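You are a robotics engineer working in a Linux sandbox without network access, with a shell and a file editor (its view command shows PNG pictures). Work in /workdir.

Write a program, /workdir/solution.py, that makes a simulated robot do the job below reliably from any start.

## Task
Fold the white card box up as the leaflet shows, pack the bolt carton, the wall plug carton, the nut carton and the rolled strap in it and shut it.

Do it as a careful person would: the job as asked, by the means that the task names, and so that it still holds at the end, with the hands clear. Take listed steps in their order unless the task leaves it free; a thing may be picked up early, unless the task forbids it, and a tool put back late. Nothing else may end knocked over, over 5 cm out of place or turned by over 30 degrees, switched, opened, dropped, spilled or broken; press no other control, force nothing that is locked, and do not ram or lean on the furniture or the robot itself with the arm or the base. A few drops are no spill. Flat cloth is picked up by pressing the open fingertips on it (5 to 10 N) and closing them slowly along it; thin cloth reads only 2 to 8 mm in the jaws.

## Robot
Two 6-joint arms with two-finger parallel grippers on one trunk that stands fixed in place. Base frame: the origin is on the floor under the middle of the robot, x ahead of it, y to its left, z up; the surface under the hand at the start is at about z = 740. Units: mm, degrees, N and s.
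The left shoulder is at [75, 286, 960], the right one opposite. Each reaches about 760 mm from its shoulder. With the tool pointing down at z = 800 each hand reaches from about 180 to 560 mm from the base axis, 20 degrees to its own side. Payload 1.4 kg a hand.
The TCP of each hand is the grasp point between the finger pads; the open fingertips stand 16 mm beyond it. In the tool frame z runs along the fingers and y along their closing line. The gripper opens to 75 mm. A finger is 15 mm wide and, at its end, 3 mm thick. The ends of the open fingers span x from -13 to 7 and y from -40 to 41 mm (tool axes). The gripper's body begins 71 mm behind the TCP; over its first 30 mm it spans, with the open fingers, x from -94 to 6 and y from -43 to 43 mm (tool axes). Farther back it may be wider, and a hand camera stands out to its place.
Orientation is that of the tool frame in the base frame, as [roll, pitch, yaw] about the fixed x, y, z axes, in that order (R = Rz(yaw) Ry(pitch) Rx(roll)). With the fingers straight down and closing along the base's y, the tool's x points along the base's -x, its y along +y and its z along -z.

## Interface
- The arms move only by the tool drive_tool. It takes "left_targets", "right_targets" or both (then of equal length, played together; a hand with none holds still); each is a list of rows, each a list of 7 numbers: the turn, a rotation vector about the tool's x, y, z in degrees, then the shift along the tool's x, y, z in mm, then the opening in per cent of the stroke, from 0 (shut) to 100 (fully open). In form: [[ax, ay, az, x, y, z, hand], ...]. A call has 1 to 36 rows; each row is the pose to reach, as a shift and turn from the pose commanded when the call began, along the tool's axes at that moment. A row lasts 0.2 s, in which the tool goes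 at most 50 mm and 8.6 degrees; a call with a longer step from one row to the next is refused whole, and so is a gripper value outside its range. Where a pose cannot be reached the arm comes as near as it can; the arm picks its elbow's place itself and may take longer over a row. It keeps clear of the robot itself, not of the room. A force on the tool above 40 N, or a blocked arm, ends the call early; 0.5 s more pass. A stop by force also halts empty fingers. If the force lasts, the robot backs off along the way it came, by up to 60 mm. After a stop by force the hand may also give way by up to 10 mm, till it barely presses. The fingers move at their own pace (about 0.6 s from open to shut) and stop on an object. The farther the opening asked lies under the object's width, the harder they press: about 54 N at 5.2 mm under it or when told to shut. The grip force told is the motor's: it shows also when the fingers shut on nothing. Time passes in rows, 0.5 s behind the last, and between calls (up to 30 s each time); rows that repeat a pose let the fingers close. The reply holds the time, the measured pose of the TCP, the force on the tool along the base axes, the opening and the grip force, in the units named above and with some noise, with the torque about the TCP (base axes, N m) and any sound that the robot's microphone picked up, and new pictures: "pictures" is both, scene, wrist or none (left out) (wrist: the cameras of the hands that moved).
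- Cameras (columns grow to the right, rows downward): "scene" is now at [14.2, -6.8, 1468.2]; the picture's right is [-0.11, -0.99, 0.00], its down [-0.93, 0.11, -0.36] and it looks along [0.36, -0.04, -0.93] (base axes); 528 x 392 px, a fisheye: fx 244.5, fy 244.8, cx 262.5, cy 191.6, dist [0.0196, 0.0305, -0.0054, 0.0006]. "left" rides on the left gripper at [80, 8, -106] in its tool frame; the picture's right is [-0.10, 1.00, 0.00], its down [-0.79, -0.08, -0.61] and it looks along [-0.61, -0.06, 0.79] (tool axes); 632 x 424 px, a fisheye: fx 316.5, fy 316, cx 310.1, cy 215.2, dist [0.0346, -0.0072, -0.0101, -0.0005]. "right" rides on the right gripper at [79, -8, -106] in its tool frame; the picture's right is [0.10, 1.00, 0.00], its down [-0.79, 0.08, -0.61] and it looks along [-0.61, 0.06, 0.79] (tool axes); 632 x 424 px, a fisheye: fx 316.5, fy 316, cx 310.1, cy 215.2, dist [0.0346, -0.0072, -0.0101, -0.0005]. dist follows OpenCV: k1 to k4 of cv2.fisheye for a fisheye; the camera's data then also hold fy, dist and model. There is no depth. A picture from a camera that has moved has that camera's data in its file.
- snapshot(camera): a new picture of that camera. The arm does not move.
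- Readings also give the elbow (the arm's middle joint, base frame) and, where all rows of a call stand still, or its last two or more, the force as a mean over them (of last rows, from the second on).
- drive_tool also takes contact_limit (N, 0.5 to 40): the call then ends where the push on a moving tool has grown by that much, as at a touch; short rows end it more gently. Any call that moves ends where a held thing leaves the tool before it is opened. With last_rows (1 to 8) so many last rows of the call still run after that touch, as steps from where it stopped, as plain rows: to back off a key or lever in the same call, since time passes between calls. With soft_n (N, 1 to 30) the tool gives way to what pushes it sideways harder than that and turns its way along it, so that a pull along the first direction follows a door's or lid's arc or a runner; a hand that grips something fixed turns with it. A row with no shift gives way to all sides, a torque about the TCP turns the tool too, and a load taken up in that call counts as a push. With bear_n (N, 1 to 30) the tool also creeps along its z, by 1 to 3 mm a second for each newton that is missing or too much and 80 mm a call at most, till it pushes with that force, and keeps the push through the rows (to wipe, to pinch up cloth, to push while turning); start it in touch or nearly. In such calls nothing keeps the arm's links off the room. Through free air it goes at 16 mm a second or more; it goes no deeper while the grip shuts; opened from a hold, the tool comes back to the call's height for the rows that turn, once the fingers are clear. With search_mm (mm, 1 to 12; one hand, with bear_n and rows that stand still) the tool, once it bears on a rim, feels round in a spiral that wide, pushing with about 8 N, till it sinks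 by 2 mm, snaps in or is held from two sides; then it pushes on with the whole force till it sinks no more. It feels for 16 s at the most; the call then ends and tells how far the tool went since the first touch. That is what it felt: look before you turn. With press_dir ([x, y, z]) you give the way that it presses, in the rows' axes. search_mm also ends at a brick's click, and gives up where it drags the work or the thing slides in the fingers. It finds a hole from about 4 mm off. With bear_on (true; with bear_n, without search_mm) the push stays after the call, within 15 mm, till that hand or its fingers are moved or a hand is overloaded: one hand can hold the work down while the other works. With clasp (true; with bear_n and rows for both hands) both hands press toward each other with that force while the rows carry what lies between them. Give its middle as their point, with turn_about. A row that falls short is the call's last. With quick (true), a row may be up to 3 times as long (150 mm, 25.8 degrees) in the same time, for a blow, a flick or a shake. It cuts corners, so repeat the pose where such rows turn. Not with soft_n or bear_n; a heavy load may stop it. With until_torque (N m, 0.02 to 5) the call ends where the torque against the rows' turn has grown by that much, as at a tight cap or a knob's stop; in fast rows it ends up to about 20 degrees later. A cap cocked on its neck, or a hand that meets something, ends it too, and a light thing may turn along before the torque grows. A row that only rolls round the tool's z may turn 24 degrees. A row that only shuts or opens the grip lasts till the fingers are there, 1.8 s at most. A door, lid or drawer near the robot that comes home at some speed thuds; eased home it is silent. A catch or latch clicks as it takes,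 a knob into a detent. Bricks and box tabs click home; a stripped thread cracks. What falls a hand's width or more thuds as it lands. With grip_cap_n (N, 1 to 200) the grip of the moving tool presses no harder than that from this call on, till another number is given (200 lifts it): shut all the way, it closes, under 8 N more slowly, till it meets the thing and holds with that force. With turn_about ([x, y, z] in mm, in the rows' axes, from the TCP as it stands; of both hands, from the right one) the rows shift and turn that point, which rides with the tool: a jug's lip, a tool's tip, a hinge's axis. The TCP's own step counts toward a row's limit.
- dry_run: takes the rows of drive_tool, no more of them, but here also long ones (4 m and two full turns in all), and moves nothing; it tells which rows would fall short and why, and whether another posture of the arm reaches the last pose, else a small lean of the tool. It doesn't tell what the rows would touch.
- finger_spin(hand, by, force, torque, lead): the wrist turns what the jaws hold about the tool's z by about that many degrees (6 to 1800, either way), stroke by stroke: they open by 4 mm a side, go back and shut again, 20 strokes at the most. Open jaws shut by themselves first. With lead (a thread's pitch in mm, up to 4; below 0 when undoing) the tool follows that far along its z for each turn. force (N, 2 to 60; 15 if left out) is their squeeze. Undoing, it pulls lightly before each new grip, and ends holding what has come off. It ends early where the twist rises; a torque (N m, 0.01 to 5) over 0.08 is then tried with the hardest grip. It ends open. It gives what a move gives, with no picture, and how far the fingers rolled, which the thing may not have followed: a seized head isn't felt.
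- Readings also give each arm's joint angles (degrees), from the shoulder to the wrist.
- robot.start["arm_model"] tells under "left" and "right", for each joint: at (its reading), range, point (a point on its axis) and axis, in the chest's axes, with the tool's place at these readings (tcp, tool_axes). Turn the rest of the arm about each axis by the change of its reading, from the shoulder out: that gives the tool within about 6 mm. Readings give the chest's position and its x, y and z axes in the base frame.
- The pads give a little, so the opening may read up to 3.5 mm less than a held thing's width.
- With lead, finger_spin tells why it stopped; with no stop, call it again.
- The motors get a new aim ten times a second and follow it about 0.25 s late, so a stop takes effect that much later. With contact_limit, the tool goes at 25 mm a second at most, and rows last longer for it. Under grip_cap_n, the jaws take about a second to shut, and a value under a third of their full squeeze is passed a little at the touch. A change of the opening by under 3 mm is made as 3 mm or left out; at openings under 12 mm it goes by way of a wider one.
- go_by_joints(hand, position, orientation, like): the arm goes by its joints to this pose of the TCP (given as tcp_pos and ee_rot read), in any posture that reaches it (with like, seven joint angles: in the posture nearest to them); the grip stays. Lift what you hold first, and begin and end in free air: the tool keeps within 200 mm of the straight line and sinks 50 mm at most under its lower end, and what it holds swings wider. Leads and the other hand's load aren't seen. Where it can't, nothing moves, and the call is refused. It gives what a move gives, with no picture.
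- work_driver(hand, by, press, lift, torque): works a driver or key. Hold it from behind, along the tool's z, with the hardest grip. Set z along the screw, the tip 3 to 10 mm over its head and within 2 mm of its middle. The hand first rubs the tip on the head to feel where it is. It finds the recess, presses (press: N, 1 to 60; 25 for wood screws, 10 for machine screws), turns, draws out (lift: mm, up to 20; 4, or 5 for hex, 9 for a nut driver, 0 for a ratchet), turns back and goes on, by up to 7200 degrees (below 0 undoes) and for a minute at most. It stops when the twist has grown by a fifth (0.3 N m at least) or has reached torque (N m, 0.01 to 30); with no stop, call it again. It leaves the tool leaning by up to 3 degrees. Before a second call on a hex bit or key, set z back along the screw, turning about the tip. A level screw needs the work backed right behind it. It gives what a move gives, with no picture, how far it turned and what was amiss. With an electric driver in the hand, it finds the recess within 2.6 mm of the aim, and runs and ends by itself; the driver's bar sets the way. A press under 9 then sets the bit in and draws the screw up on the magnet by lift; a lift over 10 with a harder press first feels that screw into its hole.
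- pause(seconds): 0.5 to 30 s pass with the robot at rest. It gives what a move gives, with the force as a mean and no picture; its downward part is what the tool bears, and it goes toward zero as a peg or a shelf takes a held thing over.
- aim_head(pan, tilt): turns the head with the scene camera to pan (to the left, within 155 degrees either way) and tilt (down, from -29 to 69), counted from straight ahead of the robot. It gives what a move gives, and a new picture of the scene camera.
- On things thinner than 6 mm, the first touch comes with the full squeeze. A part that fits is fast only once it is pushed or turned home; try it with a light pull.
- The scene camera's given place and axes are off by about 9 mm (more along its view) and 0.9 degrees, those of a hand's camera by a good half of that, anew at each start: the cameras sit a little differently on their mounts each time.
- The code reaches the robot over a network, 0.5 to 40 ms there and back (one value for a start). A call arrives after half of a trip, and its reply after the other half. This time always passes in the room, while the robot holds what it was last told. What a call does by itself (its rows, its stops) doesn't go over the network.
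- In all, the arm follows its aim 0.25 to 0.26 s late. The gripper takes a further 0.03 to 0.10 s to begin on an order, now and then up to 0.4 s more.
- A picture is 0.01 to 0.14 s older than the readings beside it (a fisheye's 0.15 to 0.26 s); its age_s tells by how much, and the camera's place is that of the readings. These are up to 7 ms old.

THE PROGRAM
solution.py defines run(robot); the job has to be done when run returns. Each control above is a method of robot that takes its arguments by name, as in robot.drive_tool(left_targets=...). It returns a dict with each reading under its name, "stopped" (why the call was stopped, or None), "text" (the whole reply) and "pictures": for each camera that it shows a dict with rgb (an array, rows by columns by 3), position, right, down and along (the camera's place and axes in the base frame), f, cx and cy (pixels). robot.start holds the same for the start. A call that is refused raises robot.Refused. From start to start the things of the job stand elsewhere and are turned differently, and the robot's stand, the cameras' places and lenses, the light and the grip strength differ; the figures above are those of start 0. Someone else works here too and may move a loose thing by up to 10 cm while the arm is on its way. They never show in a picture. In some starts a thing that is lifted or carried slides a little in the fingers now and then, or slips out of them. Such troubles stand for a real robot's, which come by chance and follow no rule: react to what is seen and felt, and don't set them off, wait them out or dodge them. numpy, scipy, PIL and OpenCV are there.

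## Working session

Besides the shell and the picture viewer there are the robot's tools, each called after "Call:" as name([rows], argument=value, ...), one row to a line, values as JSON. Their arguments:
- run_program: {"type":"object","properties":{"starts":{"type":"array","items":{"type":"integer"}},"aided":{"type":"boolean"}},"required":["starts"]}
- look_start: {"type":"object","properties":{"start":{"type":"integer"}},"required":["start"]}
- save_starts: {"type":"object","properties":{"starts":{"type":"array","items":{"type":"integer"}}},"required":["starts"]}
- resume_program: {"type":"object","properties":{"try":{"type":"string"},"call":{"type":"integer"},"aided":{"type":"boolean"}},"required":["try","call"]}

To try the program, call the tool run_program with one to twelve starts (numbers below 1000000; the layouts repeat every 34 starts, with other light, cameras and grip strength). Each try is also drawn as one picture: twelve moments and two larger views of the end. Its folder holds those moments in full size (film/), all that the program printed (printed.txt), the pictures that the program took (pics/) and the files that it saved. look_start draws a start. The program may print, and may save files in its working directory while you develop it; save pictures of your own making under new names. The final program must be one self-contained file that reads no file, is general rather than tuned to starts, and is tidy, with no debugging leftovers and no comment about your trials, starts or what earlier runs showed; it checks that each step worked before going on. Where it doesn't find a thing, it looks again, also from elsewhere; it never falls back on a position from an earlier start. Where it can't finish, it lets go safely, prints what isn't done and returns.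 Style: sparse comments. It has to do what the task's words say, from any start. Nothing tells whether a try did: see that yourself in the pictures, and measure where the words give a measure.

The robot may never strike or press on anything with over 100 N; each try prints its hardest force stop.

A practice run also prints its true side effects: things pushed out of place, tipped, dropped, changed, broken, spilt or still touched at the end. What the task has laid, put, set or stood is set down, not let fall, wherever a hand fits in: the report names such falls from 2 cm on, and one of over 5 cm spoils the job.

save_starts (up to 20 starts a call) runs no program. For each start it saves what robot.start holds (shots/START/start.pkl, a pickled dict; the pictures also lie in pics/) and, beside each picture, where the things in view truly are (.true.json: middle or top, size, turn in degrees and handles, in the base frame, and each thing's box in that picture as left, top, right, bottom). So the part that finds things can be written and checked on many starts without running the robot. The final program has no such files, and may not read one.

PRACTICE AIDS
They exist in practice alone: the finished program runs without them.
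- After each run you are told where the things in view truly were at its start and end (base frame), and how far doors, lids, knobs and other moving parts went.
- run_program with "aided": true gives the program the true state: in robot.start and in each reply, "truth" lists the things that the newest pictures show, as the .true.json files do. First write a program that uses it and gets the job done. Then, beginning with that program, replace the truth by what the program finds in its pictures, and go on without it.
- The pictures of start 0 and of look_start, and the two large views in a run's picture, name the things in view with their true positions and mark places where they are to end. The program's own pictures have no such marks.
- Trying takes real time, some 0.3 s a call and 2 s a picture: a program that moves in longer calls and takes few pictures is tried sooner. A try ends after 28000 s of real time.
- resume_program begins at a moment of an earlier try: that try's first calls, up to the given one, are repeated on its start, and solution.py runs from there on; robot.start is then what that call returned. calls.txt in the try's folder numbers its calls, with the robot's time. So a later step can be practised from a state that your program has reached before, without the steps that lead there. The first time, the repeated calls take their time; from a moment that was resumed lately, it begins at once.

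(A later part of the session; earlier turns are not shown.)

View /workdir/pics/m.png

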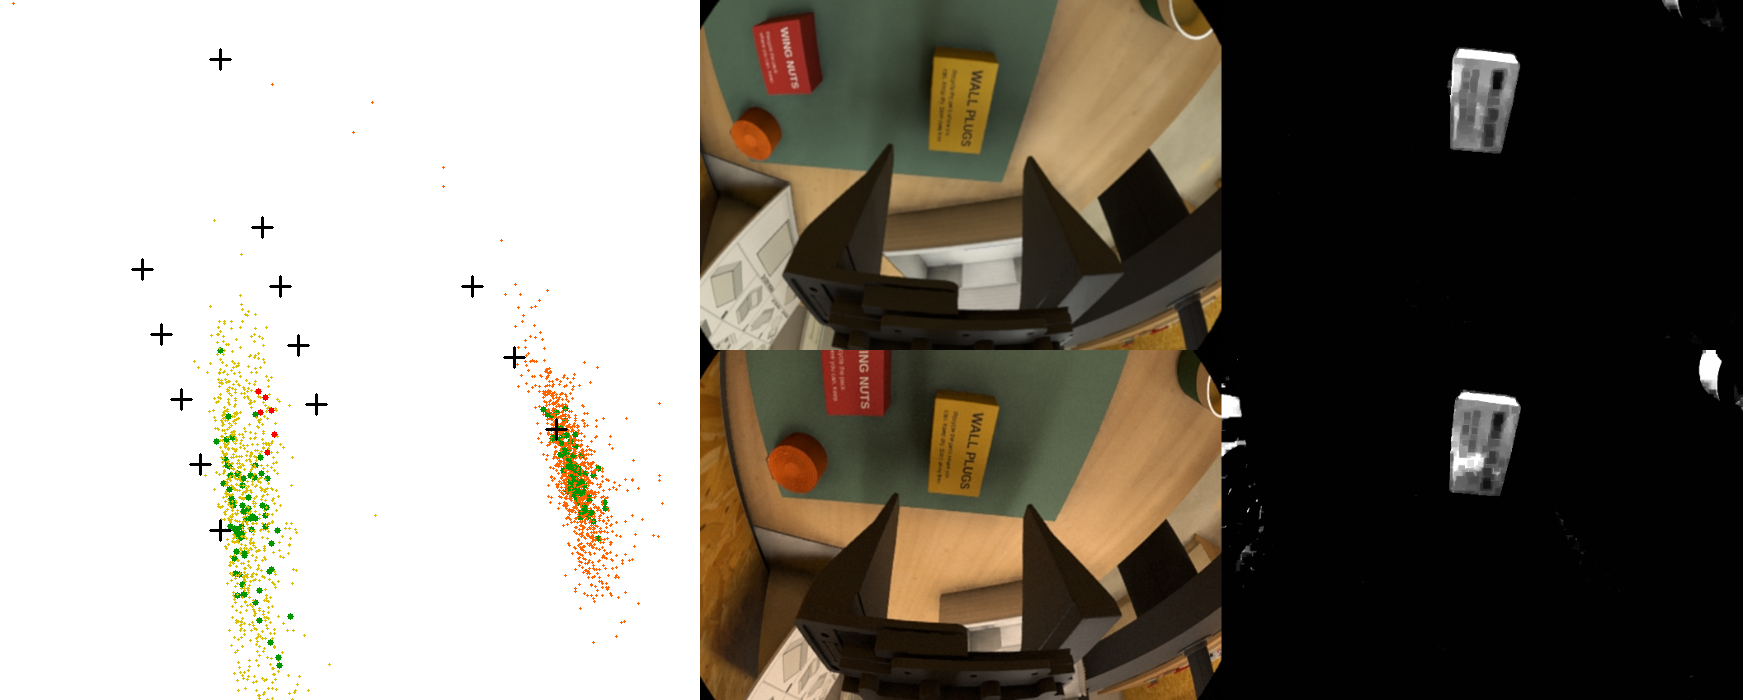

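```bash
cd /workdir; ls; wc -l src/*; ls runs | tail -20
```

```text
dev
geo.py
mont.py
pics
runs
shots
solution.py
src
start0
tab.py
  147 src/a_base.py
  133 src/b_model.py
  181 src/c_arm.py
  409 src/d_sight.py
  220 src/e_job.py
  887 src/f_steps.py
 1977 total
091_start223
091_start229
091_start237
091_start59
091_start62
091_start63
091_start65
092_start206
092_start211
092_start65
093_start206
094_start206
095_start206
096_start206
097_start206
098_start206
099_start206
100_start206
101_start40
102_start40
```

```bash
cd /workdir; cat src/a_base.py src/b_model.py src/c_arm.py
```

```text
"""Folds a flat card box, packs four fittings into it and shuts it.

A model of the folding blank is fitted to the edges in the cameras' pictures; the same fit gives the errors of the
arms' readings. Each step is checked by sight, feel or sound, and is repeated where it did not take.
"""
import contextlib
import itertools
import re

import numpy as np
import cv2
from scipy.ndimage import grey_dilation, map_coordinates
from scipy.spatial.distance import cdist
from scipy.spatial.transform import Rotation as Rot

HANDS = ('left', 'right')
DOWN = np.diag([-1.0, 1.0, -1.0])
ACROSS, ALONG, UP = np.eye(3)


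class Failed(Exception):
    """A step could not be done."""


class Stopped(Failed):
    """A move ended early."""


def unit(v):
    v = np.asarray(v, float)
    return v / np.linalg.norm(v)


def rot(v):
    """Rotation matrix of a rotation vector in degrees."""
    return cv2.Rodrigues(np.radians(np.asarray(v, float)))[0]


def rotvec(R):
    return Rot.from_matrix(R[:3, :3]).as_rotvec(degrees=True)


def rx(a):
    return rot([a, 0, 0])


def rz(a):
    return rot([0, 0, a])


def pose(p=(0, 0, 0), R=np.eye(3)):
    T = np.eye(4)
    T[:3, :3], T[:3, 3] = R, p
    return T


def inv(T):
    return pose(-T[:3, :3].T @ T[:3, 3], T[:3, :3].T)


def apply(T, p):
    return np.asarray(p, float) @ T[:3, :3].T + T[:3, 3]


def turn(point, axis, angle):
    R = rot(np.asarray(axis, float) * angle)
    return pose(point - R @ point, R)


def blend(A, B, t):
    return pose(A[:3, 3] + t * (B[:3, 3] - A[:3, 3]), A[:3, :3] @ rot(t * rotvec(A[:3, :3].T @ B[:3, :3])))


def apart(A, B):
    """Distance and angle between two poses."""
    return np.linalg.norm(B[:3, 3] - A[:3, 3]), np.linalg.norm(rotvec(A[:3, :3].T @ B[:3, :3]))


def yaw_of(T):
    return azimuth(T[:, 0])


def azimuth(v):
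    return np.degrees(np.arctan2(v[1], v[0]))


def read_pose(r, h):
    return pose(r[h + '_tcp_pos'], Rot.from_euler('xyz', r[h + '_ee_rot'], degrees=True).as_matrix())


class Chain:
    """Kinematics of one arm in the base frame."""

    def __init__(self, start, h):
        m = start['arm_model'][h]
        k = [i for i, r in enumerate(m['range']) if r[1] > r[0]]
        self.k = k
        chest = np.round(np.array(start['chest position']) / 10) * 10
        self.at = np.array(m['at'])[k]
        self.lo, self.hi = np.array(m['range'])[k].T
        self.point = np.array(m['point'])[k] + chest
        self.axis = np.array([unit(a) for a in np.array(m['axis'])[k]])
        self.tool = pose(m['tcp'] + chest, Rot.from_matrix(np.array(m['tool_axes']).T).as_matrix())

    def fk(self, q):
        T, pts, axes = np.eye(4), [], []
        for p, a, d in zip(self.point, self.axis, q - self.at):
            pts.append(apply(T, p))
            axes.append(T[:3, :3] @ a)
            T = T @ turn(p, a, d)
        return T @ self.tool, np.array(pts), np.array(axes)

    def ik(self, goal, q, steps=40):
        q = np.array(q, float)
        for _ in range(steps):
            T, pts, axes = self.fk(q)
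            e = np.r_[goal[:3, 3] - T[:3, 3], 3 * rotvec(goal[:3, :3] @ T[:3, :3].T)]
            if np.abs(e).max() < 0.05:
                break
            J = np.vstack([np.radians(np.cross(axes, T[:3, 3] - pts)).T, 3 * axes.T])
            dq = np.linalg.solve(J.T @ J + 0.01 * np.eye(6), J.T @ e)
            q = np.clip(q + dq * min(1, 25 / np.abs(dq).max()), self.lo, self.hi)
        return q, np.linalg.norm(e)


class Camera:
    """Fisheye camera; T is its pose in whatever frame the points are given in."""

    def __init__(self, pic):
        self.rgb = pic['rgb']
        self.f = np.array([pic['f'], pic.get('fy', pic['f'])])
        self.c = np.array([pic['cx'], pic['cy']])
        self.k = np.array(pic.get('dist', [0, 0, 0, 0]), float)
        R = np.array([pic['right'], pic['down'], pic['along']], float).T
        self.T = pose(pic['position'], Rot.from_matrix(R).as_matrix())

    def warp(self, t):
        t2 = t * t
        return t * (1 + t2 * (self.k[0] + t2 * (self.k[1] + t2 * (self.k[2] + t2 * self.k[3]))))

    def pixel(self, q):
        r = np.hypot(q[..., 0], q[..., 1]) + 1e-9
        t = np.minimum(np.arctan2(r, q[..., 2]), 1.5)
        return q[..., :2] * (self.warp(t) / r)[..., None] * self.f + self.c

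    def project(self, p):
        return self.pixel(apply(inv(self.T), p))


# The blank, in its own frame: origin under the middle of the floor, x across, y toward the lid.
CARD = 3.0


def mirrored(half):
    return half + [(-x, y) for x, y in half[::-1]]


def make_panels():
    """name: (parent, point on the crease, crease axis, outline)"""
    p = {'floor': (None, (0, 0), (1, 0), mirrored([(101.5, -76.5), (101.5, 76.5)])),
         'wall': ('floor', (0, -76.6), (-1, 0), mirrored([(98, -129.6), (98, -76.6)])),
         'top': ('wall', (0, -129.6), (-1, 0), mirrored([(98, -136.3), (98, -129.6)])),
         'inner': ('top', (0, -136.3), (-1, 0), mirrored([(40, -187.5), (41, -190), (73, -190), (74, -187.5),
                                                          (96, -187.5), (98, -136.3)])),
         'back': ('floor', (0, 76.6), (1, 0), mirrored([(98, 76.6), (98, 129.9)])),
         'lid': ('back', (0, 129.9), (1, 0), mirrored([(97, 129.9), (97, 273)])),
         'flap': ('lid', (0, 273), (1, 0), mirrored([(93, 273), (81, 318)]))}
    for s, end in ((-1, 'near'), (1, 'far')):
        def shape(points, t=1):
            points = [(s * x, t * y) for x, y in points]
            return points[::s * t]
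        p[end + ' side'] = ('floor', (s * 101.5, 0), (0, -s),
                            shape([(101.5, -74), (154.5, -74), (154.5, 74), (101.5, 74)]))
        for t, which in ((-1, 'front'), (1, 'back')):
            p[f'{end} {which} ear'] = (end + ' side', (0, t * 73.2), (t, 0),
                                       shape([(104, 73.2), (153, 73.2), (153, 113), (143, 132), (104, 132)], t))
        p[end + ' wing'] = ('lid', (s * 97, 0), (0, -s),
                            shape([(97, 135), (110, 139), (122, 150), (133, 166), (142, 186), (142, 249), (97, 266)]))
    return {k: (parent, np.r_[at, CARD / 2], np.r_[axis, 0.0], np.array(outline, float))
            for k, (parent, at, axis, outline) in p.items()}


PANELS = make_panels()


def unfold(frame, angles):
    """Pose of each panel: it takes points of the flat blank to where they now are."""
    poses = {}
    for name, (parent, at, axis, _) in PANELS.items():
        poses[name] = frame if parent is None else poses[parent] @ turn(at, axis, angles.get(name, 0))
    return poses


def outline_distance(outline, p):
    """Distance of plane points from a polygon, negative inside."""
    a, d = outline, np.roll(outline, -1, 0) - outline
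    w = p[:, None] - a
    t = np.clip((w * d).sum(2) / (d * d).sum(1), 0, 1)
    gap = np.linalg.norm(w - t[..., None] * d, axis=2).min(1)
    spans = (w[..., 1] >= 0) != (w[..., 1] >= d[:, 1])
    beyond = (w[..., 0] * d[:, 1] - w[..., 1] * d[:, 0]) * d[:, 1] < 0
    return np.where((spans & beyond).sum(1) % 2, -gap, gap)


def beads(capsules):
    """Rows of x, y, z, radius along capsules."""
    return np.vstack([np.c_[np.linspace(a, b, n), np.linspace(*np.broadcast_to(r, 2), n)]
                      for a, b, r in capsules for n in [int(np.linalg.norm(np.subtract(b, a)) / np.min(r) / 0.8) + 2]])


def hand_beads(opening):
    parts = [((x, -32, z), (x, 32, z), 12) for x in (-84, -64, -44, -24, -5) for z in (-82, -93)]
    parts += [((-44, 0, -110), (-44, 0, -150), 31), ((-10, 0, -112), (75, 0, -122), 11),
              ((88, -6, -118), (88, 6, -118), 20)]
    for s in (-1, 1):
        for z, back in zip((14, 8, 1, -7, -16, -26, -37, -48, -60), (-5, -10, -15, -20, -25, -32, -42, -55, -80)):
            r = 1.5 + 0.125 * (16 - z)
            y = s * (opening / 2 + r)
            parts.append(((7 - r, y, z), (back + r, y, z), r))
    return beads(parts)


def arm_beads(chain, q, opening):
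    """Spheres that fill the arm and the hand, in the base frame."""
    T, p, axis = chain.fk(q)
    along = rot(13.7 * axis[2]) @ unit(p[3] - p[2])
    knee = p[3] - 195 * along
    arm = beads([(p[0], p[1], 45), (p[1], p[2], 34), (p[2], knee, 46), (knee, p[3], 28), (p[2], p[3], 28),
                 (p[3] - 6 * axis[3], p[3] + 6 * axis[3], 35), (p[3], p[4], 30),
                 (p[4] - 45 * axis[4], p[4] + 35 * axis[4], 35)])
    hand = hand_beads(opening)
    return np.vstack([arm, np.c_[apply(T, hand[:, :3]), hand[:, 3]]])


def bead_gap(a, b):
    return (cdist(a[:, :3], b[:, :3]) - a[:, 3:] - b[:, 3]).min()


def plate_gap(balls):
    """Clearance from the plate that carries the arms."""
    b = balls[balls[:, 3] < 40]
    return (np.hypot(np.maximum(b[:, 0] - 160, 0), np.maximum(b[:, 2] - 860, 0)) - b[:, 3]).min()


def block_gap(balls, blocks):
    """Least clearance from things on the bench, each given by its outline and its top."""
    return min([(np.hypot(np.maximum(outline_distance(outline, balls[:, :2]), 0), np.maximum(balls[:, 2] - top, 0))
                 - balls[:, 3]).min() for outline, top in blocks], default=999)


def card_gaps(balls, poses):
    """Least clearance between the spheres and each panel."""
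    gaps = {}
    for name, T in poses.items():
        p = apply(inv(T), balls[:, :3])
        side = np.maximum(outline_distance(PANELS[name][3], p[:, :2]), 0)
        gaps[name] = (np.hypot(side, np.maximum(np.abs(p[:, 2] - CARD / 2) - CARD / 2, 0)) - balls[:, 3]).min()
    return gaps


def touching(poses, name, point, R, opening=0, tip=(0, 0, 16)):
    """Tool pose with the tip at a panel's point, backed off its outer face until the hand just touches it."""
    hand, out = hand_beads(opening), -poses[name][:3, 2]
    T = pose(apply(poses[name], point) + 70 * out - R @ tip, R)
    for _ in range(12):
        T[:3, 3] -= out * card_gaps(np.c_[apply(T, hand[:, :3]), hand[:, 3]], {name: poses[name]})[name]
    return T


def rectangle(length, width):
    return np.array([(1, -1, 0), (1, 1, 0), (-1, 1, 0), (-1, -1, 0)]) * [length / 2, width / 2, 0]


ITEM_HEIGHT, BOARD_HEIGHT = 22, 12
BOARD = rectangle(190, 280)
# name: (outline, width in the jaws, place on the box's floor)
ITEMS = {'bolt carton': (rectangle(112, 36), 36, (-28, -26)),
         'wall plug carton': (rectangle(75, 40), 40, (-52, 30)),
         'nut carton': (rectangle(55, 40), 40, (22, 30)),
         'rolled strap': (np.array([rz(a) @ [24, 0, 0] for a in range(0, 360, 20)]), 48, (60, -24))}


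# The arms

TIP = np.array([0.0, 0.0, 16.0])
STROKE = 75.0
SOFT = np.array([0.19, 0.19, 0.19, 2.3, 3.0, 5.7])  # give of the motors, degrees per N m
FLEX = np.array([0.1, 0.08, 0.05, 0.6, 0.6, 0.8])  # give beyond the motors, which no reading shows
DRAG = np.array([0.1, 0.38, 0.33, 0.5, 0.5, 0.4])  # lag from friction, degrees
PLAY = np.array([0.11, 0.08, 0.03, 0.1, 0.1, 0.12])


def aim(lean, heading, camera):
    """Tool axes: leaning from straight down toward heading, with the camera's side toward the azimuth `camera`."""
    return rot(rz(heading) @ [0, -lean, 0]) @ rz(camera - 180) @ DOWN


def place(p, R, point=TIP):
    """Tool pose that puts its `point` at p."""
    return pose(np.asarray(p, float) - R @ point, R)


class Arm:
    """One arm. Poses given to it are true ones; `zero` holds the errors of its joint readings."""

    def __init__(self, job, h):
        self.job, self.h = job, h
        self.chain = Chain(job.now, h)
        self.zero = np.zeros(6)
        self.opening = min(STROKE, job.now[h + '_opening'])
        self.point, self.adrift, self.recovering = TIP, False, False
        self.resync()
        self.seen_at = self.aimed

    def resync(self):
        self.cmd, self.push, self.drag = read_pose(self.job.now, self.h), np.zeros(3), np.zeros(6)
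        self.aimed = self.joints

    def set_zero(self, zero):
        self.aimed, self.zero = self.aimed + zero - self.zero, zero

    @property
    def other(self):
        return self.job.arms[self.h == 'left']

    @property
    def busy(self):
        return self.push.any() or self.gap > self.opening + 2

    @property
    def readings(self):
        return np.array(self.job.now[self.h + '_joint angles'])[self.chain.k]

    @property
    def joints(self):
        return self.readings + self.sag(self.readings, self.push, self.point)[0]

    @property
    def tool(self):
        return self.chain.fk(self.joints)[0]

    @property
    def goal(self):
        return self.chain.fk(self.aimed)[0]

    @property
    def force(self):
        return np.array(self.job.now[self.h + '_wrist_force'])

    @property
    def gap(self):
        return self.job.now[self.h + '_opening']

    def beads(self):
        return arm_beads(self.chain, self.joints, self.gap)

    def sag(self, q, push, point):
        """How far the joints lie from their readings, and the torque that the push takes."""
        T, pts, axes = self.chain.fk(q)
        weight = np.cross(axes, apply(T, [-20, 0, -110]) - pts)[:, 2] * -0.008
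        torque = np.cross(axes, apply(T, point) - pts) @ push / 1000
        return self.zero + FLEX * (weight - torque) - PLAY * self.drag / DRAG, torque

    def solve(self, T):
        """Joint angles for a pose, or None."""
        x, y = T[:2, 3] - self.chain.point[0, :2]
        swing = np.degrees(np.arctan2(y, x)) * np.sign(self.chain.axis[0, 2])
        for roll in (0, 80, -80):
            q, miss = self.chain.ik(T, [swing, 40, 90, 40, 90, roll], 60)
            if miss < 0.5:
                return q

    def reach(self, T):
        q = self.solve(T)
        if q is None:
            raise Failed(f'the {self.h} arm cannot reach {T[:3, 3].round()}')
        return q

    def rows(self, path, openings, forces, point, step):
        """Commands that lead through the poses, allowing for the joints' give and friction."""
        rows, q, drag = [], self.aimed, self.drag
        was = self.goal, self.opening, self.push
        for now in zip(path, openings, forces):
            n = int(np.divide(apart(was[0], now[0]), [step, 7]).max()) + 1
            for t in np.arange(1, n + 1) / n:
                T, gap, F = blend(was[0], now[0], t), was[1] + t * (now[1] - was[1]), was[2] + t * (now[2] - was[2])
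                before, (q, miss) = q, self.chain.ik(T, q)
                if miss > 6:
                    self.drag = drag
                    raise Failed(f'the {self.h} arm cannot reach {T[:3, 3].round()}')
                self.drag = np.clip(self.drag + 4 * (q - before), -DRAG, DRAG)
                sag, torque = self.sag(q, F, point)
                command = np.clip(q - sag + SOFT * torque + self.drag, self.chain.lo, self.chain.hi)
                rows.append((self.chain.fk(command)[0], gap))
            was = now
        self.aimed = q
        return rows

    def move(self, path, opening=None, force=(0, 0, 0), point=TIP, step=35, still=0, **limits):
        """Drives through the poses, leaning on the joints so as to push with `force` at `point` there."""
        path = path if isinstance(path, list) else [path]
        if np.ndim(opening) == 0 and opening is not None:
            self.opening = opening
        openings = np.broadcast_to(self.opening if opening is None else opening, len(path))
        forces = np.broadcast_to(np.asarray(force, float), (len(path), 3))
        rows = self.rows(path, openings, forces, point, step)
        self.push, self.point = forces[-1], point
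        self.send(rows + rows[-1:] * still, **limits)

    def play(self, plan, **options):
        """Moves through rows of pose, opening and force."""
        poses, openings, forces = zip(*plan)
        self.move(list(poses), openings, forces, **{'step': 14, **options})

    def grip(self, opening, still=3):
        self.move(self.goal, opening, self.push, self.point, still=still)

    def lift(self, height):
        """Eases off and rises."""
        self.move([self.goal, pose(height * UP) @ self.goal], point=self.point, step=25, still=1)

    def send(self, rows, **limits):
        """Plays commanded poses. A stop lets both arms go slack, so the other one is set to work again."""
        while rows:
            part, last = [], self.cmd
            for G, gap in rows:
                n = int(np.divide(apart(last, G), [48, 8.3]).max()) + 1
                part += [(blend(last, G, (i + 1) / n), gap) for i in range(n)]
                last = G
            part, rows = part[:36], part[36:]
            targets = [[*rotvec(E), *E[:3, 3], float(np.clip(100 * gap / STROKE, 0, 100))]
                       for G, gap in part for E in [inv(self.cmd) @ G]]
            reply = self.job.call('drive_tool', **{self.h + '_targets': targets}, **limits)
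            self.cmd, self.opening = part[-1]
            if reply['stopped'] or 'out of reach' in reply['text']:
                self.cmd, self.adrift = read_pose(reply, self.h), True
            if reply['stopped']:
                other = self.other
                held, other.cmd, other.adrift = other.cmd, read_pose(reply, other.h), True
                if other.busy and not self.recovering:
                    other.recovering = True
                    try:
                        other.send([(held, other.opening)] * 2)
                    finally:
                        other.recovering = False
                row = re.search(r'row (\d+)', reply['stopped'])
                if self.job.carried or 'held thing' not in reply['stopped'] or not row:
                    self.resync()
                    raise Stopped(f"the {self.h} arm was {reply['stopped']}")
                rows = part[int(row[1]) - 1:] + rows

    def anchor(self):
        """After a stop the commanded pose is only roughly known; this sets it anew."""
        if self.adrift:
            self.adrift = False
            angles = Rot.from_matrix(self.cmd[:3, :3]).as_euler('xyz', degrees=True)
            try:
                self.job.call('go_by_joints', hand=self.h, position=self.cmd[:3, 3].tolist(),
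                              orientation=angles.tolist(), like=list(self.job.now[self.h + '_joint angles']))
            except self.job.robot.Refused:
                self.adrift = True
```

```bash
cd /workdir; cat src/d_sight.py
```

```text
# Sight

NAMES = list(PANELS)
PARENT = np.array([NAMES.index(PANELS[name][0] or name) for name in NAMES])
SLOTS = [np.array([(s * 38, -72), (s * 38, -67), (s * 74, -67), (s * 74, -72)][::s], float) for s in (1, -1)]
CORNER = np.array([-170, -200])


def label_map():
    """Which panel each square millimetre of the flat blank belongs to, -1 for none."""
    labels = np.full((530, 341), -1, np.int32)
    for k, name in enumerate(NAMES):
        cv2.fillPoly(labels, [np.int32((PANELS[name][3] - CORNER) * 16)], k, shift=4)
    return labels


LABELS = label_map()


def label_at(p):
    i = np.clip(np.nan_to_num(p[..., :2] - CORNER).round(), 0, [340, 529]).astype(int)
    return LABELS[i[..., 1], i[..., 0]]


def make_edges(length=16):
    """Short pieces of the blank's cut edges and creases."""
    rows = []
    for k, name in enumerate(NAMES):
        parent, _, _, outline = PANELS[name]
        for ring in [outline] + SLOTS * (parent is None):
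            for a, b in zip(ring, np.roll(ring, -1, 0)):
                size = np.linalg.norm(b - a)
                if size < 9:
                    continue
                t, n = (b - a) / size, int(np.ceil(size / length))
                out = np.array([t[1], -t[0]])
                for s in (np.arange(n) + 0.5) / n:
                    p = a + t * (1.5 + s * (size - 3))
                    other = label_at(p + 1.6 * out) if ring is outline else -1
                    if other < 0 or NAMES[other] == parent:
                        rows.append([k, other >= 0, *p, CARD / 2, *(t * (size - 3) / n / 2), 0, *out, 0])
    rows = np.array(rows)
    return rows[:, 0].astype(int), rows[:, 1] > 0, rows[:, 2:5], rows[:, 5:8], rows[:, 8:]


EDGE_PANEL, EDGE_CREASE, EDGE_AT, EDGE_HALF, EDGE_OUT = make_edges()


def carried_by(name):
    return [name] + [n for k in NAMES if PANELS[k][0] == name for n in carried_by(k)]


EDGE_ON = {name: np.isin(EDGE_PANEL, [NAMES.index(n) for n in carried_by(name)]) for name in NAMES}


def first_card(eye, points, poses, *skip):
    """The first panel along each ray from the eye through the points (-1 for none), and how far off it is."""
    rays = points - eye
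    rays /= np.linalg.norm(rays, axis=1)[:, None]
    first, nearest = np.full(len(points), -1), np.full(len(points), np.inf)
    for k, T in enumerate(poses):
        e, d = (eye - T[:3, 3]) @ T[:3, :3], rays @ T[:3, :3]
        t = (CARD / 2 - e[2]) / (d[:, 2] + 1e-9)
        hit = (t > 0) & (t < nearest) & (label_at(e + t[:, None] * d) == k)
        for panels in skip:
            hit &= panels != k
        first[hit], nearest[hit] = k, t[hit]
    return first, nearest


def tucked_away(angles):
    """Marks the panels that lie out of sight between or behind others."""
    names = []
    if angles['wall'] > 75 and angles['top'] + angles['inner'] > 160:
        names += ['near front ear', 'far front ear']
    if angles['back'] > 75 and angles['lid'] > 80:
        names += ['near wing', 'far wing', 'near back ear', 'far back ear', 'flap', 'inner']
    return np.isin(NAMES, names)


def sample(image, uv, outside):
    return map_coordinates(image, [uv[..., 1], uv[..., 0]], order=1, cval=outside)


RIM = 1.09
FAINT = 0.045
NEUTRAL = 0.35
# Logarithms of red over green and of blue over green, counted from white; some range from pale to deep.
COLOURS = {'card': [(0, 0)], 'board': [(-0.22, -0.1)], 'wood': [(0.2, -0.38)], 'bolt carton': [(-0.38, 0.45)],
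           'nut carton': [(0.85, -0.12)], 'chipboard': np.linspace((0.27, -0.78), (0.36, -1.2), 4),
           'wall plug carton': np.linspace((0.07, -0.88), (0.2, -1.5), 5),
           'rolled strap': np.linspace((0.62, -0.92), (0.76, -1.26), 3)}


class View(Camera):
    """A picture made ready for finding the card's edges in it."""

    def __init__(self, pic, arm):
        super().__init__(pic)
        self.arm, self.name, self.read = arm, arm.h if arm else 'scene', self.T
        self.grey = cv2.GaussianBlur(self.rgb[..., 2].astype(np.float32), (0, 0), 0.7) + 12
        level = np.log(cv2.GaussianBlur(self.rgb.astype(np.float32), (0, 0), 0.8) + 6)
        self.hue, self.warmth = level[..., [0, 2]] - level[..., 1:2], level[..., 0] - level[..., 2]
        if arm:
            self.on_tool, self.bare = inv(read_pose(arm.job.now, arm.h)) @ self.T, arm.joints - arm.zero

    def mask(self, balls):
        """Notes where the robot hides the view."""
        hidden = np.zeros(self.grey.shape, np.uint8)
        q = apply(inv(self.T), balls[:, :3])
        far = np.linalg.norm(q, axis=1)
        keep = (far > np.maximum(1.1 * balls[:, 3], 60)) & (q[:, 2] > 0.15 * far)
        for (u, v), r in zip(self.pixel(q[keep]), np.arcsin(balls[keep, 3] / far[keep]) * self.f[0]):
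            cv2.circle(hidden, (int(u), int(v)), int(1.1 * r + 2), 1, -1)
        rgb = self.rgb.astype(int)
        dark = (rgb.max(2) < 0.42 * np.percentile(rgb.max(2), 92)) & (rgb[..., 0] < 1.3 * rgb[..., 2] + 6)
        dark = cv2.dilate(cv2.morphologyEx(dark.astype(np.uint8), cv2.MORPH_OPEN, np.ones((7, 7))), np.ones((5, 5)))
        near = cv2.dilate(hidden, np.ones((31, 31)))
        v, u = np.indices(hidden.shape)
        rim = np.hypot(u - self.c[0], v - self.c[1]) > RIM * self.f[0]
        self.hidden = (hidden | (dark & near) | rim).astype(np.float32)

    def edges(self, frame, angles):
        """The pieces of edge that should show: index, place, pixel, half length and normal in pixels, and
        whether it is known that the normal points to the darker side."""
        poses, eye = np.array(list(unfold(frame, angles).values())), self.T[:3, 3]
        bend = np.array([angles.get(n, 0) for n in NAMES])[EDGE_PANEL]
        i = np.flatnonzero((~EDGE_CREASE | (bend > 30)) & ~tucked_away(angles)[EDGE_PANEL])
        own, crease = EDGE_PANEL[i], EDGE_CREASE[i]
        joined = np.where(crease, PARENT[own], own)
        p, half, out = (np.einsum('nij,nj->ni', poses[own, :3, :3], x[i]) for x in (EDGE_AT, EDGE_HALF, EDGE_OUT))
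        p += poses[own, :3, 3]
        far = np.linalg.norm(eye - p, axis=1)
        across = np.cross(half, eye - p)
        across *= (np.sign((across * out).sum(1)) / (np.linalg.norm(across, axis=1) + 1e-9))[:, None]
        beyond = first_card(eye, p + across * (3 + far / 150)[:, None], poses)[0]
        # Faces are the brighter the more they look upward, and a cut edge is dark.
        side = np.sign(((eye - poses[:, :3, 3]) * poses[:, :3, 2]).sum(1))
        face = poses[:, :3, 2] * side[:, None]
        lighter = np.where(beyond < 0, 1, face[own, 2] - face[beyond, 2])
        cut = ~crease & ((out * (eye - p)).sum(1) > 0.25 * far)
        sure, sign = cut | (np.abs(lighter) > 0.45), np.where(lighter < -0.45, -1, 1)
        corner = (face[own] + face[joined]) / np.maximum(1 + (face[own] * face[joined]).sum(1), 0.5)[:, None]
        corner *= np.where(cut, sign, 1)[:, None]
        p = p + CARD / 2 * np.where((side[own] == side[joined])[:, None], corner, across)
        clear = first_card(eye, p, poses, own, joined)[1] > far - 3
        uv = self.project(p)
        t = self.project(p + half) - uv
        size = np.linalg.norm(t, axis=1)
        normal = t[:, ::-1] * [1, -1] / (size[:, None] + 1e-9)
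        normal *= (sign * np.sign(((self.project(p + across) - uv) * normal).sum(1)))[:, None]
        ok = clear & (sure | ~crease) & (size > 0.8) & (sample(self.hidden, uv, 1) < 0.5)
        return [x[ok] for x in (i, p, uv, t, normal, sure)]

    def contrast(self, uv, t, normal, sure, reach):
        """Offsets along the normals and the step in brightness at each; NaN where it is hidden."""
        s = np.arange(-reach - 1, reach + 1.01, 0.5)
        q = uv[:, None, None] + s[:, None, None] * normal[:, None, None]
        q = q + np.linspace(-1, 1, 7)[:, None] * t[:, None, None]
        level, warmth = (sample(image, q, 1).mean(2) for image in (self.grey, self.warmth))
        step = (level[:, :-4] - level[:, 4:]) / np.maximum(level[:, :-4], level[:, 4:])
        warmer = warmth[:, 4:] - warmth[:, :-4]
        step = np.where(sure[:, None], np.maximum(step + 0.6 * warmer, -0.35 * step), np.abs(step))
        hidden = sample(self.hidden, q[:, :, ::3], 1).max(2) > 0.1
        return s[2:-2], np.where(hidden[:, :-4] | hidden[:, 4:], np.nan, step)

    def support(self, t, sure, step):
        """What each step in brightness tells for an edge there, or against it."""
        worth = np.minimum(np.linalg.norm(t, axis=1) / 5, 1) * np.where(sure, 1, 0.4)
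        return np.nan_to_num(np.clip(step / np.where(sure, 0.28, 0.18)[:, None], 0, 1) - NEUTRAL) * worth[:, None]

    def whitest(self):
        """Hue of the palest things in view."""
        blue, usable = self.rgb[..., 2], (self.hidden == 0) & (self.rgb.max(2) < 250)
        return np.median(self.hue[usable & (blue >= np.percentile(blue[usable], 95))], 0)

    def likeness(self, name):
        """1 where the picture has that thing's colour, -1 where it has another, 0 where it is hidden."""
        red, blue = cv2.split(self.hue - self.white)
        gaps = {k: np.min([np.hypot(red - r, blue - b) for r, b in np.float32(shades)], 0)
                for k, shades in COLOURS.items()}
        own = gaps.pop(name)
        like = np.clip((np.min(list(gaps.values()), 0) - own) / 0.12, -1, 1)
        like[self.rgb.max(2) < (0.4 if name == 'card' else 0.12) * np.percentile(self.rgb.max(2), 95)] = -1
        if name in ITEMS:
            like = cv2.morphologyEx(like, cv2.MORPH_CLOSE, np.ones((7, 7) if self.arm else (3, 3)))
        return (like * (1 - self.hidden)).astype(np.float32)

    def match(self, like, shape, at, reach, cell, yaws, rim):
        """Best place for a shape (sets of points, each a convex piece) on the level plane through `at`:
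        gives its score, from -1 to 1, and its pose."""
        eye = self.T[:3, 3]
        z = at[2] + min(ITEM_HEIGHT, np.median(np.vstack(shape)[:, 2]))

        def shadow(p):
            return (eye + (p - eye) * (z - eye[2]) / np.minimum(p[:, 2:] - eye[2], -20) - at)[:, :2] / cell
        shadows = [[shadow(apply(pose(at, rz(yaw)), piece)) for piece in shape] for yaw in yaws]
        m, n = int(max(np.abs(np.vstack(s)).max() for s in shadows) + rim / cell) + 2, int(reach / cell)
        x, y = np.meshgrid(*[np.arange(-m - n, m + n + 1) * cell] * 2)
        flat = sample(like, self.project(np.stack([at[0] + x, at[1] + y, z + 0 * x], -1)), 0)
        best, disc = (-1, None), cv2.getStructuringElement(cv2.MORPH_ELLIPSE, (2 * int(rim / cell) + 1,) * 2)
        for yaw, pieces in zip(yaws, shadows):
            inside = np.zeros((2 * m + 1,) * 2, np.float32)
            for piece in pieces:
                cv2.fillConvexPoly(inside, cv2.convexHull(np.int32((piece + m) * 16)), 1, shift=4)
            around = cv2.dilate(inside, disc) - inside
            scores = cv2.matchTemplate(flat, (inside / inside.sum() - around / around.sum()) / 2, cv2.TM_CCORR)
            _, score, _, (i, j) = cv2.minMaxLoc(scores)
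            if score > best[0]:
                best = score, pose(at + [(i - n) * cell, (j - n) * cell, 0], rz(yaw))
        return best

    def find(self, name, shape, at, reach, cell, yaws, rim):
        """A coarse match, then a fine one."""
        like = self.likeness(name)
        _, T = self.match(like, shape, np.asarray(at, float), reach, cell, yaws, rim)
        near = yaw_of(T) + np.linspace(-1, 1, 9) * (yaws[1] - yaws[0]) if len(yaws) > 1 else yaws
        return self.match(like, shape, T[:3, 3], 8 * cell, cell / 2.5, near, rim)

    def fingertip(self, guess):
        """Pixel of the dark fingertip's end near the guess, or None."""
        u, v = np.int32(guess) - [24, 26]
        window = cv2.resize(self.rgb[v:v + 56, u:u + 48].max(2).astype(np.float32), None, fx=4, fy=4,
                            interpolation=cv2.INTER_CUBIC)
        dark, light = np.percentile(window, [5, 60])
        _, labels, stats, _ = cv2.connectedComponentsWithStats((window < (dark + light) / 2).astype(np.uint8))
        if light < 2.5 * dark or len(stats) < 2:
            return None
        k = 1 + stats[1:, 4].argmax()
        top = stats[k, 1]
        columns = np.flatnonzero(labels[min(top + 12, 223)] == k)
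        if top > 4 and 27 <= len(columns) <= 40:
            return np.array([u + columns.mean() / 4 - 0.375, v + top / 4 - 0.5])


SLACK = np.array([0.1, 0.13, 0.16, 0.4, 0.4, 0.4])
PIVOT = np.array([0, -78.0, 0])


class Belief:
    """Where the box is, how it is folded, and how far off the arms' readings and the cameras' mounts are."""

    def __init__(self):
        spreads = {'box': [1, 1, 1], 'tilt': [0.05], 'bench': [3], 'scene mount': [5, 5, 7, 0.7, 0.7, 0.7]}
        for h in HANDS:
            spreads.update({h + ' zero': [1, 1, 1, 1.8, 1.8, 2.5], h + ' slack': SLACK,
                            h + ' mount': [3, 3, 4, 0.4, 0.4, 0.4]})
        spreads.update({name: [0.3] for name in NAMES[1:]})
        ends = np.cumsum([len(s) for s in spreads.values()])
        self.index = {k: np.arange(e - len(s), e) for (k, s), e in zip(spreads.items(), ends)}
        self.x = np.zeros(ends[-1])
        self.P = np.diag(np.concatenate(list(spreads.values())) ** 2.0)
        self['bench'] = 740

    def __getitem__(self, key):
        x = self.x[self.index[key]]
        return x if len(x) > 1 else x[0]

    def __setitem__(self, key, value):
        self.x[self.index[key]] = value

    def spread(self, key):
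        return np.sqrt(self.P.diagonal()[self.index[key]])

    def copy(self):
        twin = Belief()
        twin.x, twin.P = self.x.copy(), self.P.copy()
        return twin

    def reset(self, key, value, spread):
        i = self.index[key]
        self.x[i], self.P[i], self.P[:, i] = value, 0, 0
        self.P[i, i] = np.square(spread)

    def loosen(self, key, spread, keep=1.0):
        i = self.index[key]
        self.x[i] *= keep
        self.P[i] *= keep
        self.P[:, i] *= keep
        self.P[i, i] += np.square(spread)

    @property
    def footing(self):
        x, y, yaw = self['box']
        return pose([x, y, self['bench']], rz(yaw))

    @property
    def frame(self):
        return self.footing @ turn(PIVOT, ACROSS, self['tilt'])

    @property
    def angles(self):
        return {name: self[name] for name in NAMES[1:]}

    def aim_view(self, view):
        """Puts the view's camera where it is believed to be. Gives the motions that its unknowns stand for."""
        T, moves, h = view.read, [], view.name
        if view.arm:
            tool, pts, axes = view.arm.chain.fk(view.bare + self[h + ' zero'] + self[h + ' slack'])
            T = tool @ view.on_tool
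            moves = [(i, p, a) for k in (' zero', ' slack') for i, p, a in zip(self.index[h + k], pts, axes)]
        view.T = T = T @ pose(self[h + ' mount'][:3], rot(self[h + ' mount'][3:]))
        return moves + list(zip(self.index[h + ' mount'], [None] * 3 + [T[:3, 3]] * 3, [*T[:3, :3].T] * 2))

    def slopes(self, view, moves, p, normal, i=None):
        """How far each point moves along its normal in the picture with each unknown."""
        uv = view.project(p)
        g = np.stack([((view.project(p + 0.1 * e) - uv) * normal).sum(1) * 10 for e in np.eye(3)], 1)

        def slope(at, axis):
            return g @ axis if at is None else np.radians((np.cross(axis, p - at) * g).sum(1))
        J = np.zeros((len(p), len(self.x)))
        for k, at, axis in moves:
            J[:, k] = -slope(at, axis)
        if i is not None:
            F = self.footing
            J[:, self.index['box']] = np.c_[g[:, :2], slope(F[:3, 3], UP)]
            J[:, self.index['tilt'][0]] = slope(apply(F, PIVOT), F[:3, 0])
            J[:, self.index['bench']] = g[:, 2:]
            for name, T in list(unfold(self.frame, self.angles).items())[1:]:
                _, at, axis, _ = PANELS[name]
                J[:, self.index[name][0]] = EDGE_ON[name][i] * slope(apply(T, at), T[:3, :3] @ axis)
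        return J

    def fit_fingers(self, view):
        """Learns where a hand's camera sits from the tips of its open fingers."""
        for side in (-1, 1):
            moves = self.aim_view(view)[-6:]
            mount = self[view.name + ' mount']
            p = apply(view.T @ inv(view.on_tool @ pose(mount[:3], rot(mount[3:]))), [[6.5, side * 40, 16]] * 2)
            guess = view.project(p[0])
            seen = view.fingertip(guess)
            if seen is not None:
                J = self.slopes(view, moves, p, np.eye(2))
                weight = np.linalg.inv(J @ self.P @ J.T + 0.8 * np.eye(2))
                if (seen - guess) @ weight @ (seen - guess) < 16:
                    gain = self.P @ J.T @ weight
                    self.x, self.P = self.x + gain @ (seen - guess), self.P - gain @ J @ self.P

    def measure(self, views, reach):
        """For all pieces of edge in view: slopes, offsets, steps in brightness, support and distance."""
        parts = []
        for view in views:
            moves = self.aim_view(view)
            i, p, uv, t, normal, sure = view.edges(self.frame, self.angles)
            s, step = view.contrast(uv, t, normal, sure, reach)
            parts.append((self.slopes(view, moves, p, normal, i), np.nan_to_num(step), view.support(t, sure, step),
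                          np.linalg.norm(p - view.T[:3, 3], axis=1)))
        return s, *(np.concatenate(x) for x in zip(*parts))

    def fit(self, views):
        """Fits the model's edges to the pictures: a random search first, then least squares.
        Gives the support found and the share of the edges that showed."""
        x0, weight, random = self.x.copy(), np.linalg.inv(self.P), np.random.default_rng(0)
        P, reach = self.P, np.inf
        while reach > 9:
            J = self.measure(views, 1)[1]
            if len(J) < 6:
                self.x = x0
                return 0.0, 0.0
            reach = int(np.clip(3 * np.percentile(np.sqrt(((J @ P) * J).sum(1)), 85), 4, min(90, reach / 2)))
            s, J, _, support, _ = self.measure(views, reach)
            best, widths = np.zeros((1, len(x0))), np.maximum(reach / np.array([4, 8, 14]), 1.2)
            for width in widths:
                d = np.arange(-int(3 * width), int(3 * width) + 1)[None] / 2
                table = grey_dilation(support, structure=-0.35 * (d / width) ** 2)
                table[:, [0, -1]] = 0
                draws = random.normal(size=(2400, len(x0))) @ np.linalg.cholesky(P).T
                dx = np.vstack([best, np.resize(best, draws.shape) + draws * random.uniform(0.3, 1.3, (2400, 1))])
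                k = np.clip((dx @ J.T - s[0]) * 2 + 0.5, 0, len(s) - 1).astype(int)
                off = self.x - x0 + dx
                score = table[np.arange(len(J)), k].sum(1) - 0.5 * ((off @ weight) * off).sum(1) * 0.35
                best, P = dx[np.argsort(-score)[:12]], self.narrowed(weight, J, width)
            self.x, P = self.x + best[0], self.narrowed(weight, J, 1.5 * widths[-1])
        for reach in (5, 3, 2.5):
            s, J, step, support, far = self.measure(views, np.ceil(reach))
            peak = (step >= np.roll(step, 1, 1)) & (step >= np.roll(step, -1, 1)) & (step > FAINT)
            peak[:, [0, -1]] = False
            k = (peak * np.sqrt(np.clip(step, 0, 0.5)) * np.maximum(0, 1 - 0.6 * (s / reach) ** 2)).argmax(1)
            n = np.flatnonzero(k > 0)
            a, b, c = (step[n, k[n] + d] for d in (-1, 0, 1))
            J, miss = J[n], s[k[n]] + 0.25 * (a - c) / (a - 2 * b + c - 1e-9)
            noise = np.hypot(reach / 4, 200 / far[n]) * np.clip(0.15 / b, 1, 2)
            dx = np.zeros(len(x0))
            for soft in (9, 3, 1.5, 1):
                w = 1 / (noise ** 2 + (miss - J @ dx) ** 2 / soft)
                P = np.linalg.inv(weight + (J.T * w) @ J)
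                dx = P @ (J.T @ (w * miss) - weight @ (self.x - x0))
            self.x = self.x + dx
        self.P = (P + P.T) / 2
        total, share = self.judge(views)
        return total - 0.17 * (self.x - x0) @ weight @ (self.x - x0), share

    @staticmethod
    def narrowed(weight, J, width):
        P = np.linalg.inv(weight + J.T @ J * 4 / (len(J) * width ** 2))
        return (P + P.T) / 2

    def judge(self, views):
        total, most = 0.0, 1e-9
        for view in views:
            self.aim_view(view)
            _, _, uv, t, normal, sure = view.edges(self.frame, self.angles)
            step = view.contrast(uv, t, normal, sure, 1.5)[1]
            total += view.support(t, sure, step).max(1).sum()
            most += view.support(t, sure, step * 0 + 1).max(1).sum()
        return total, total / most
```

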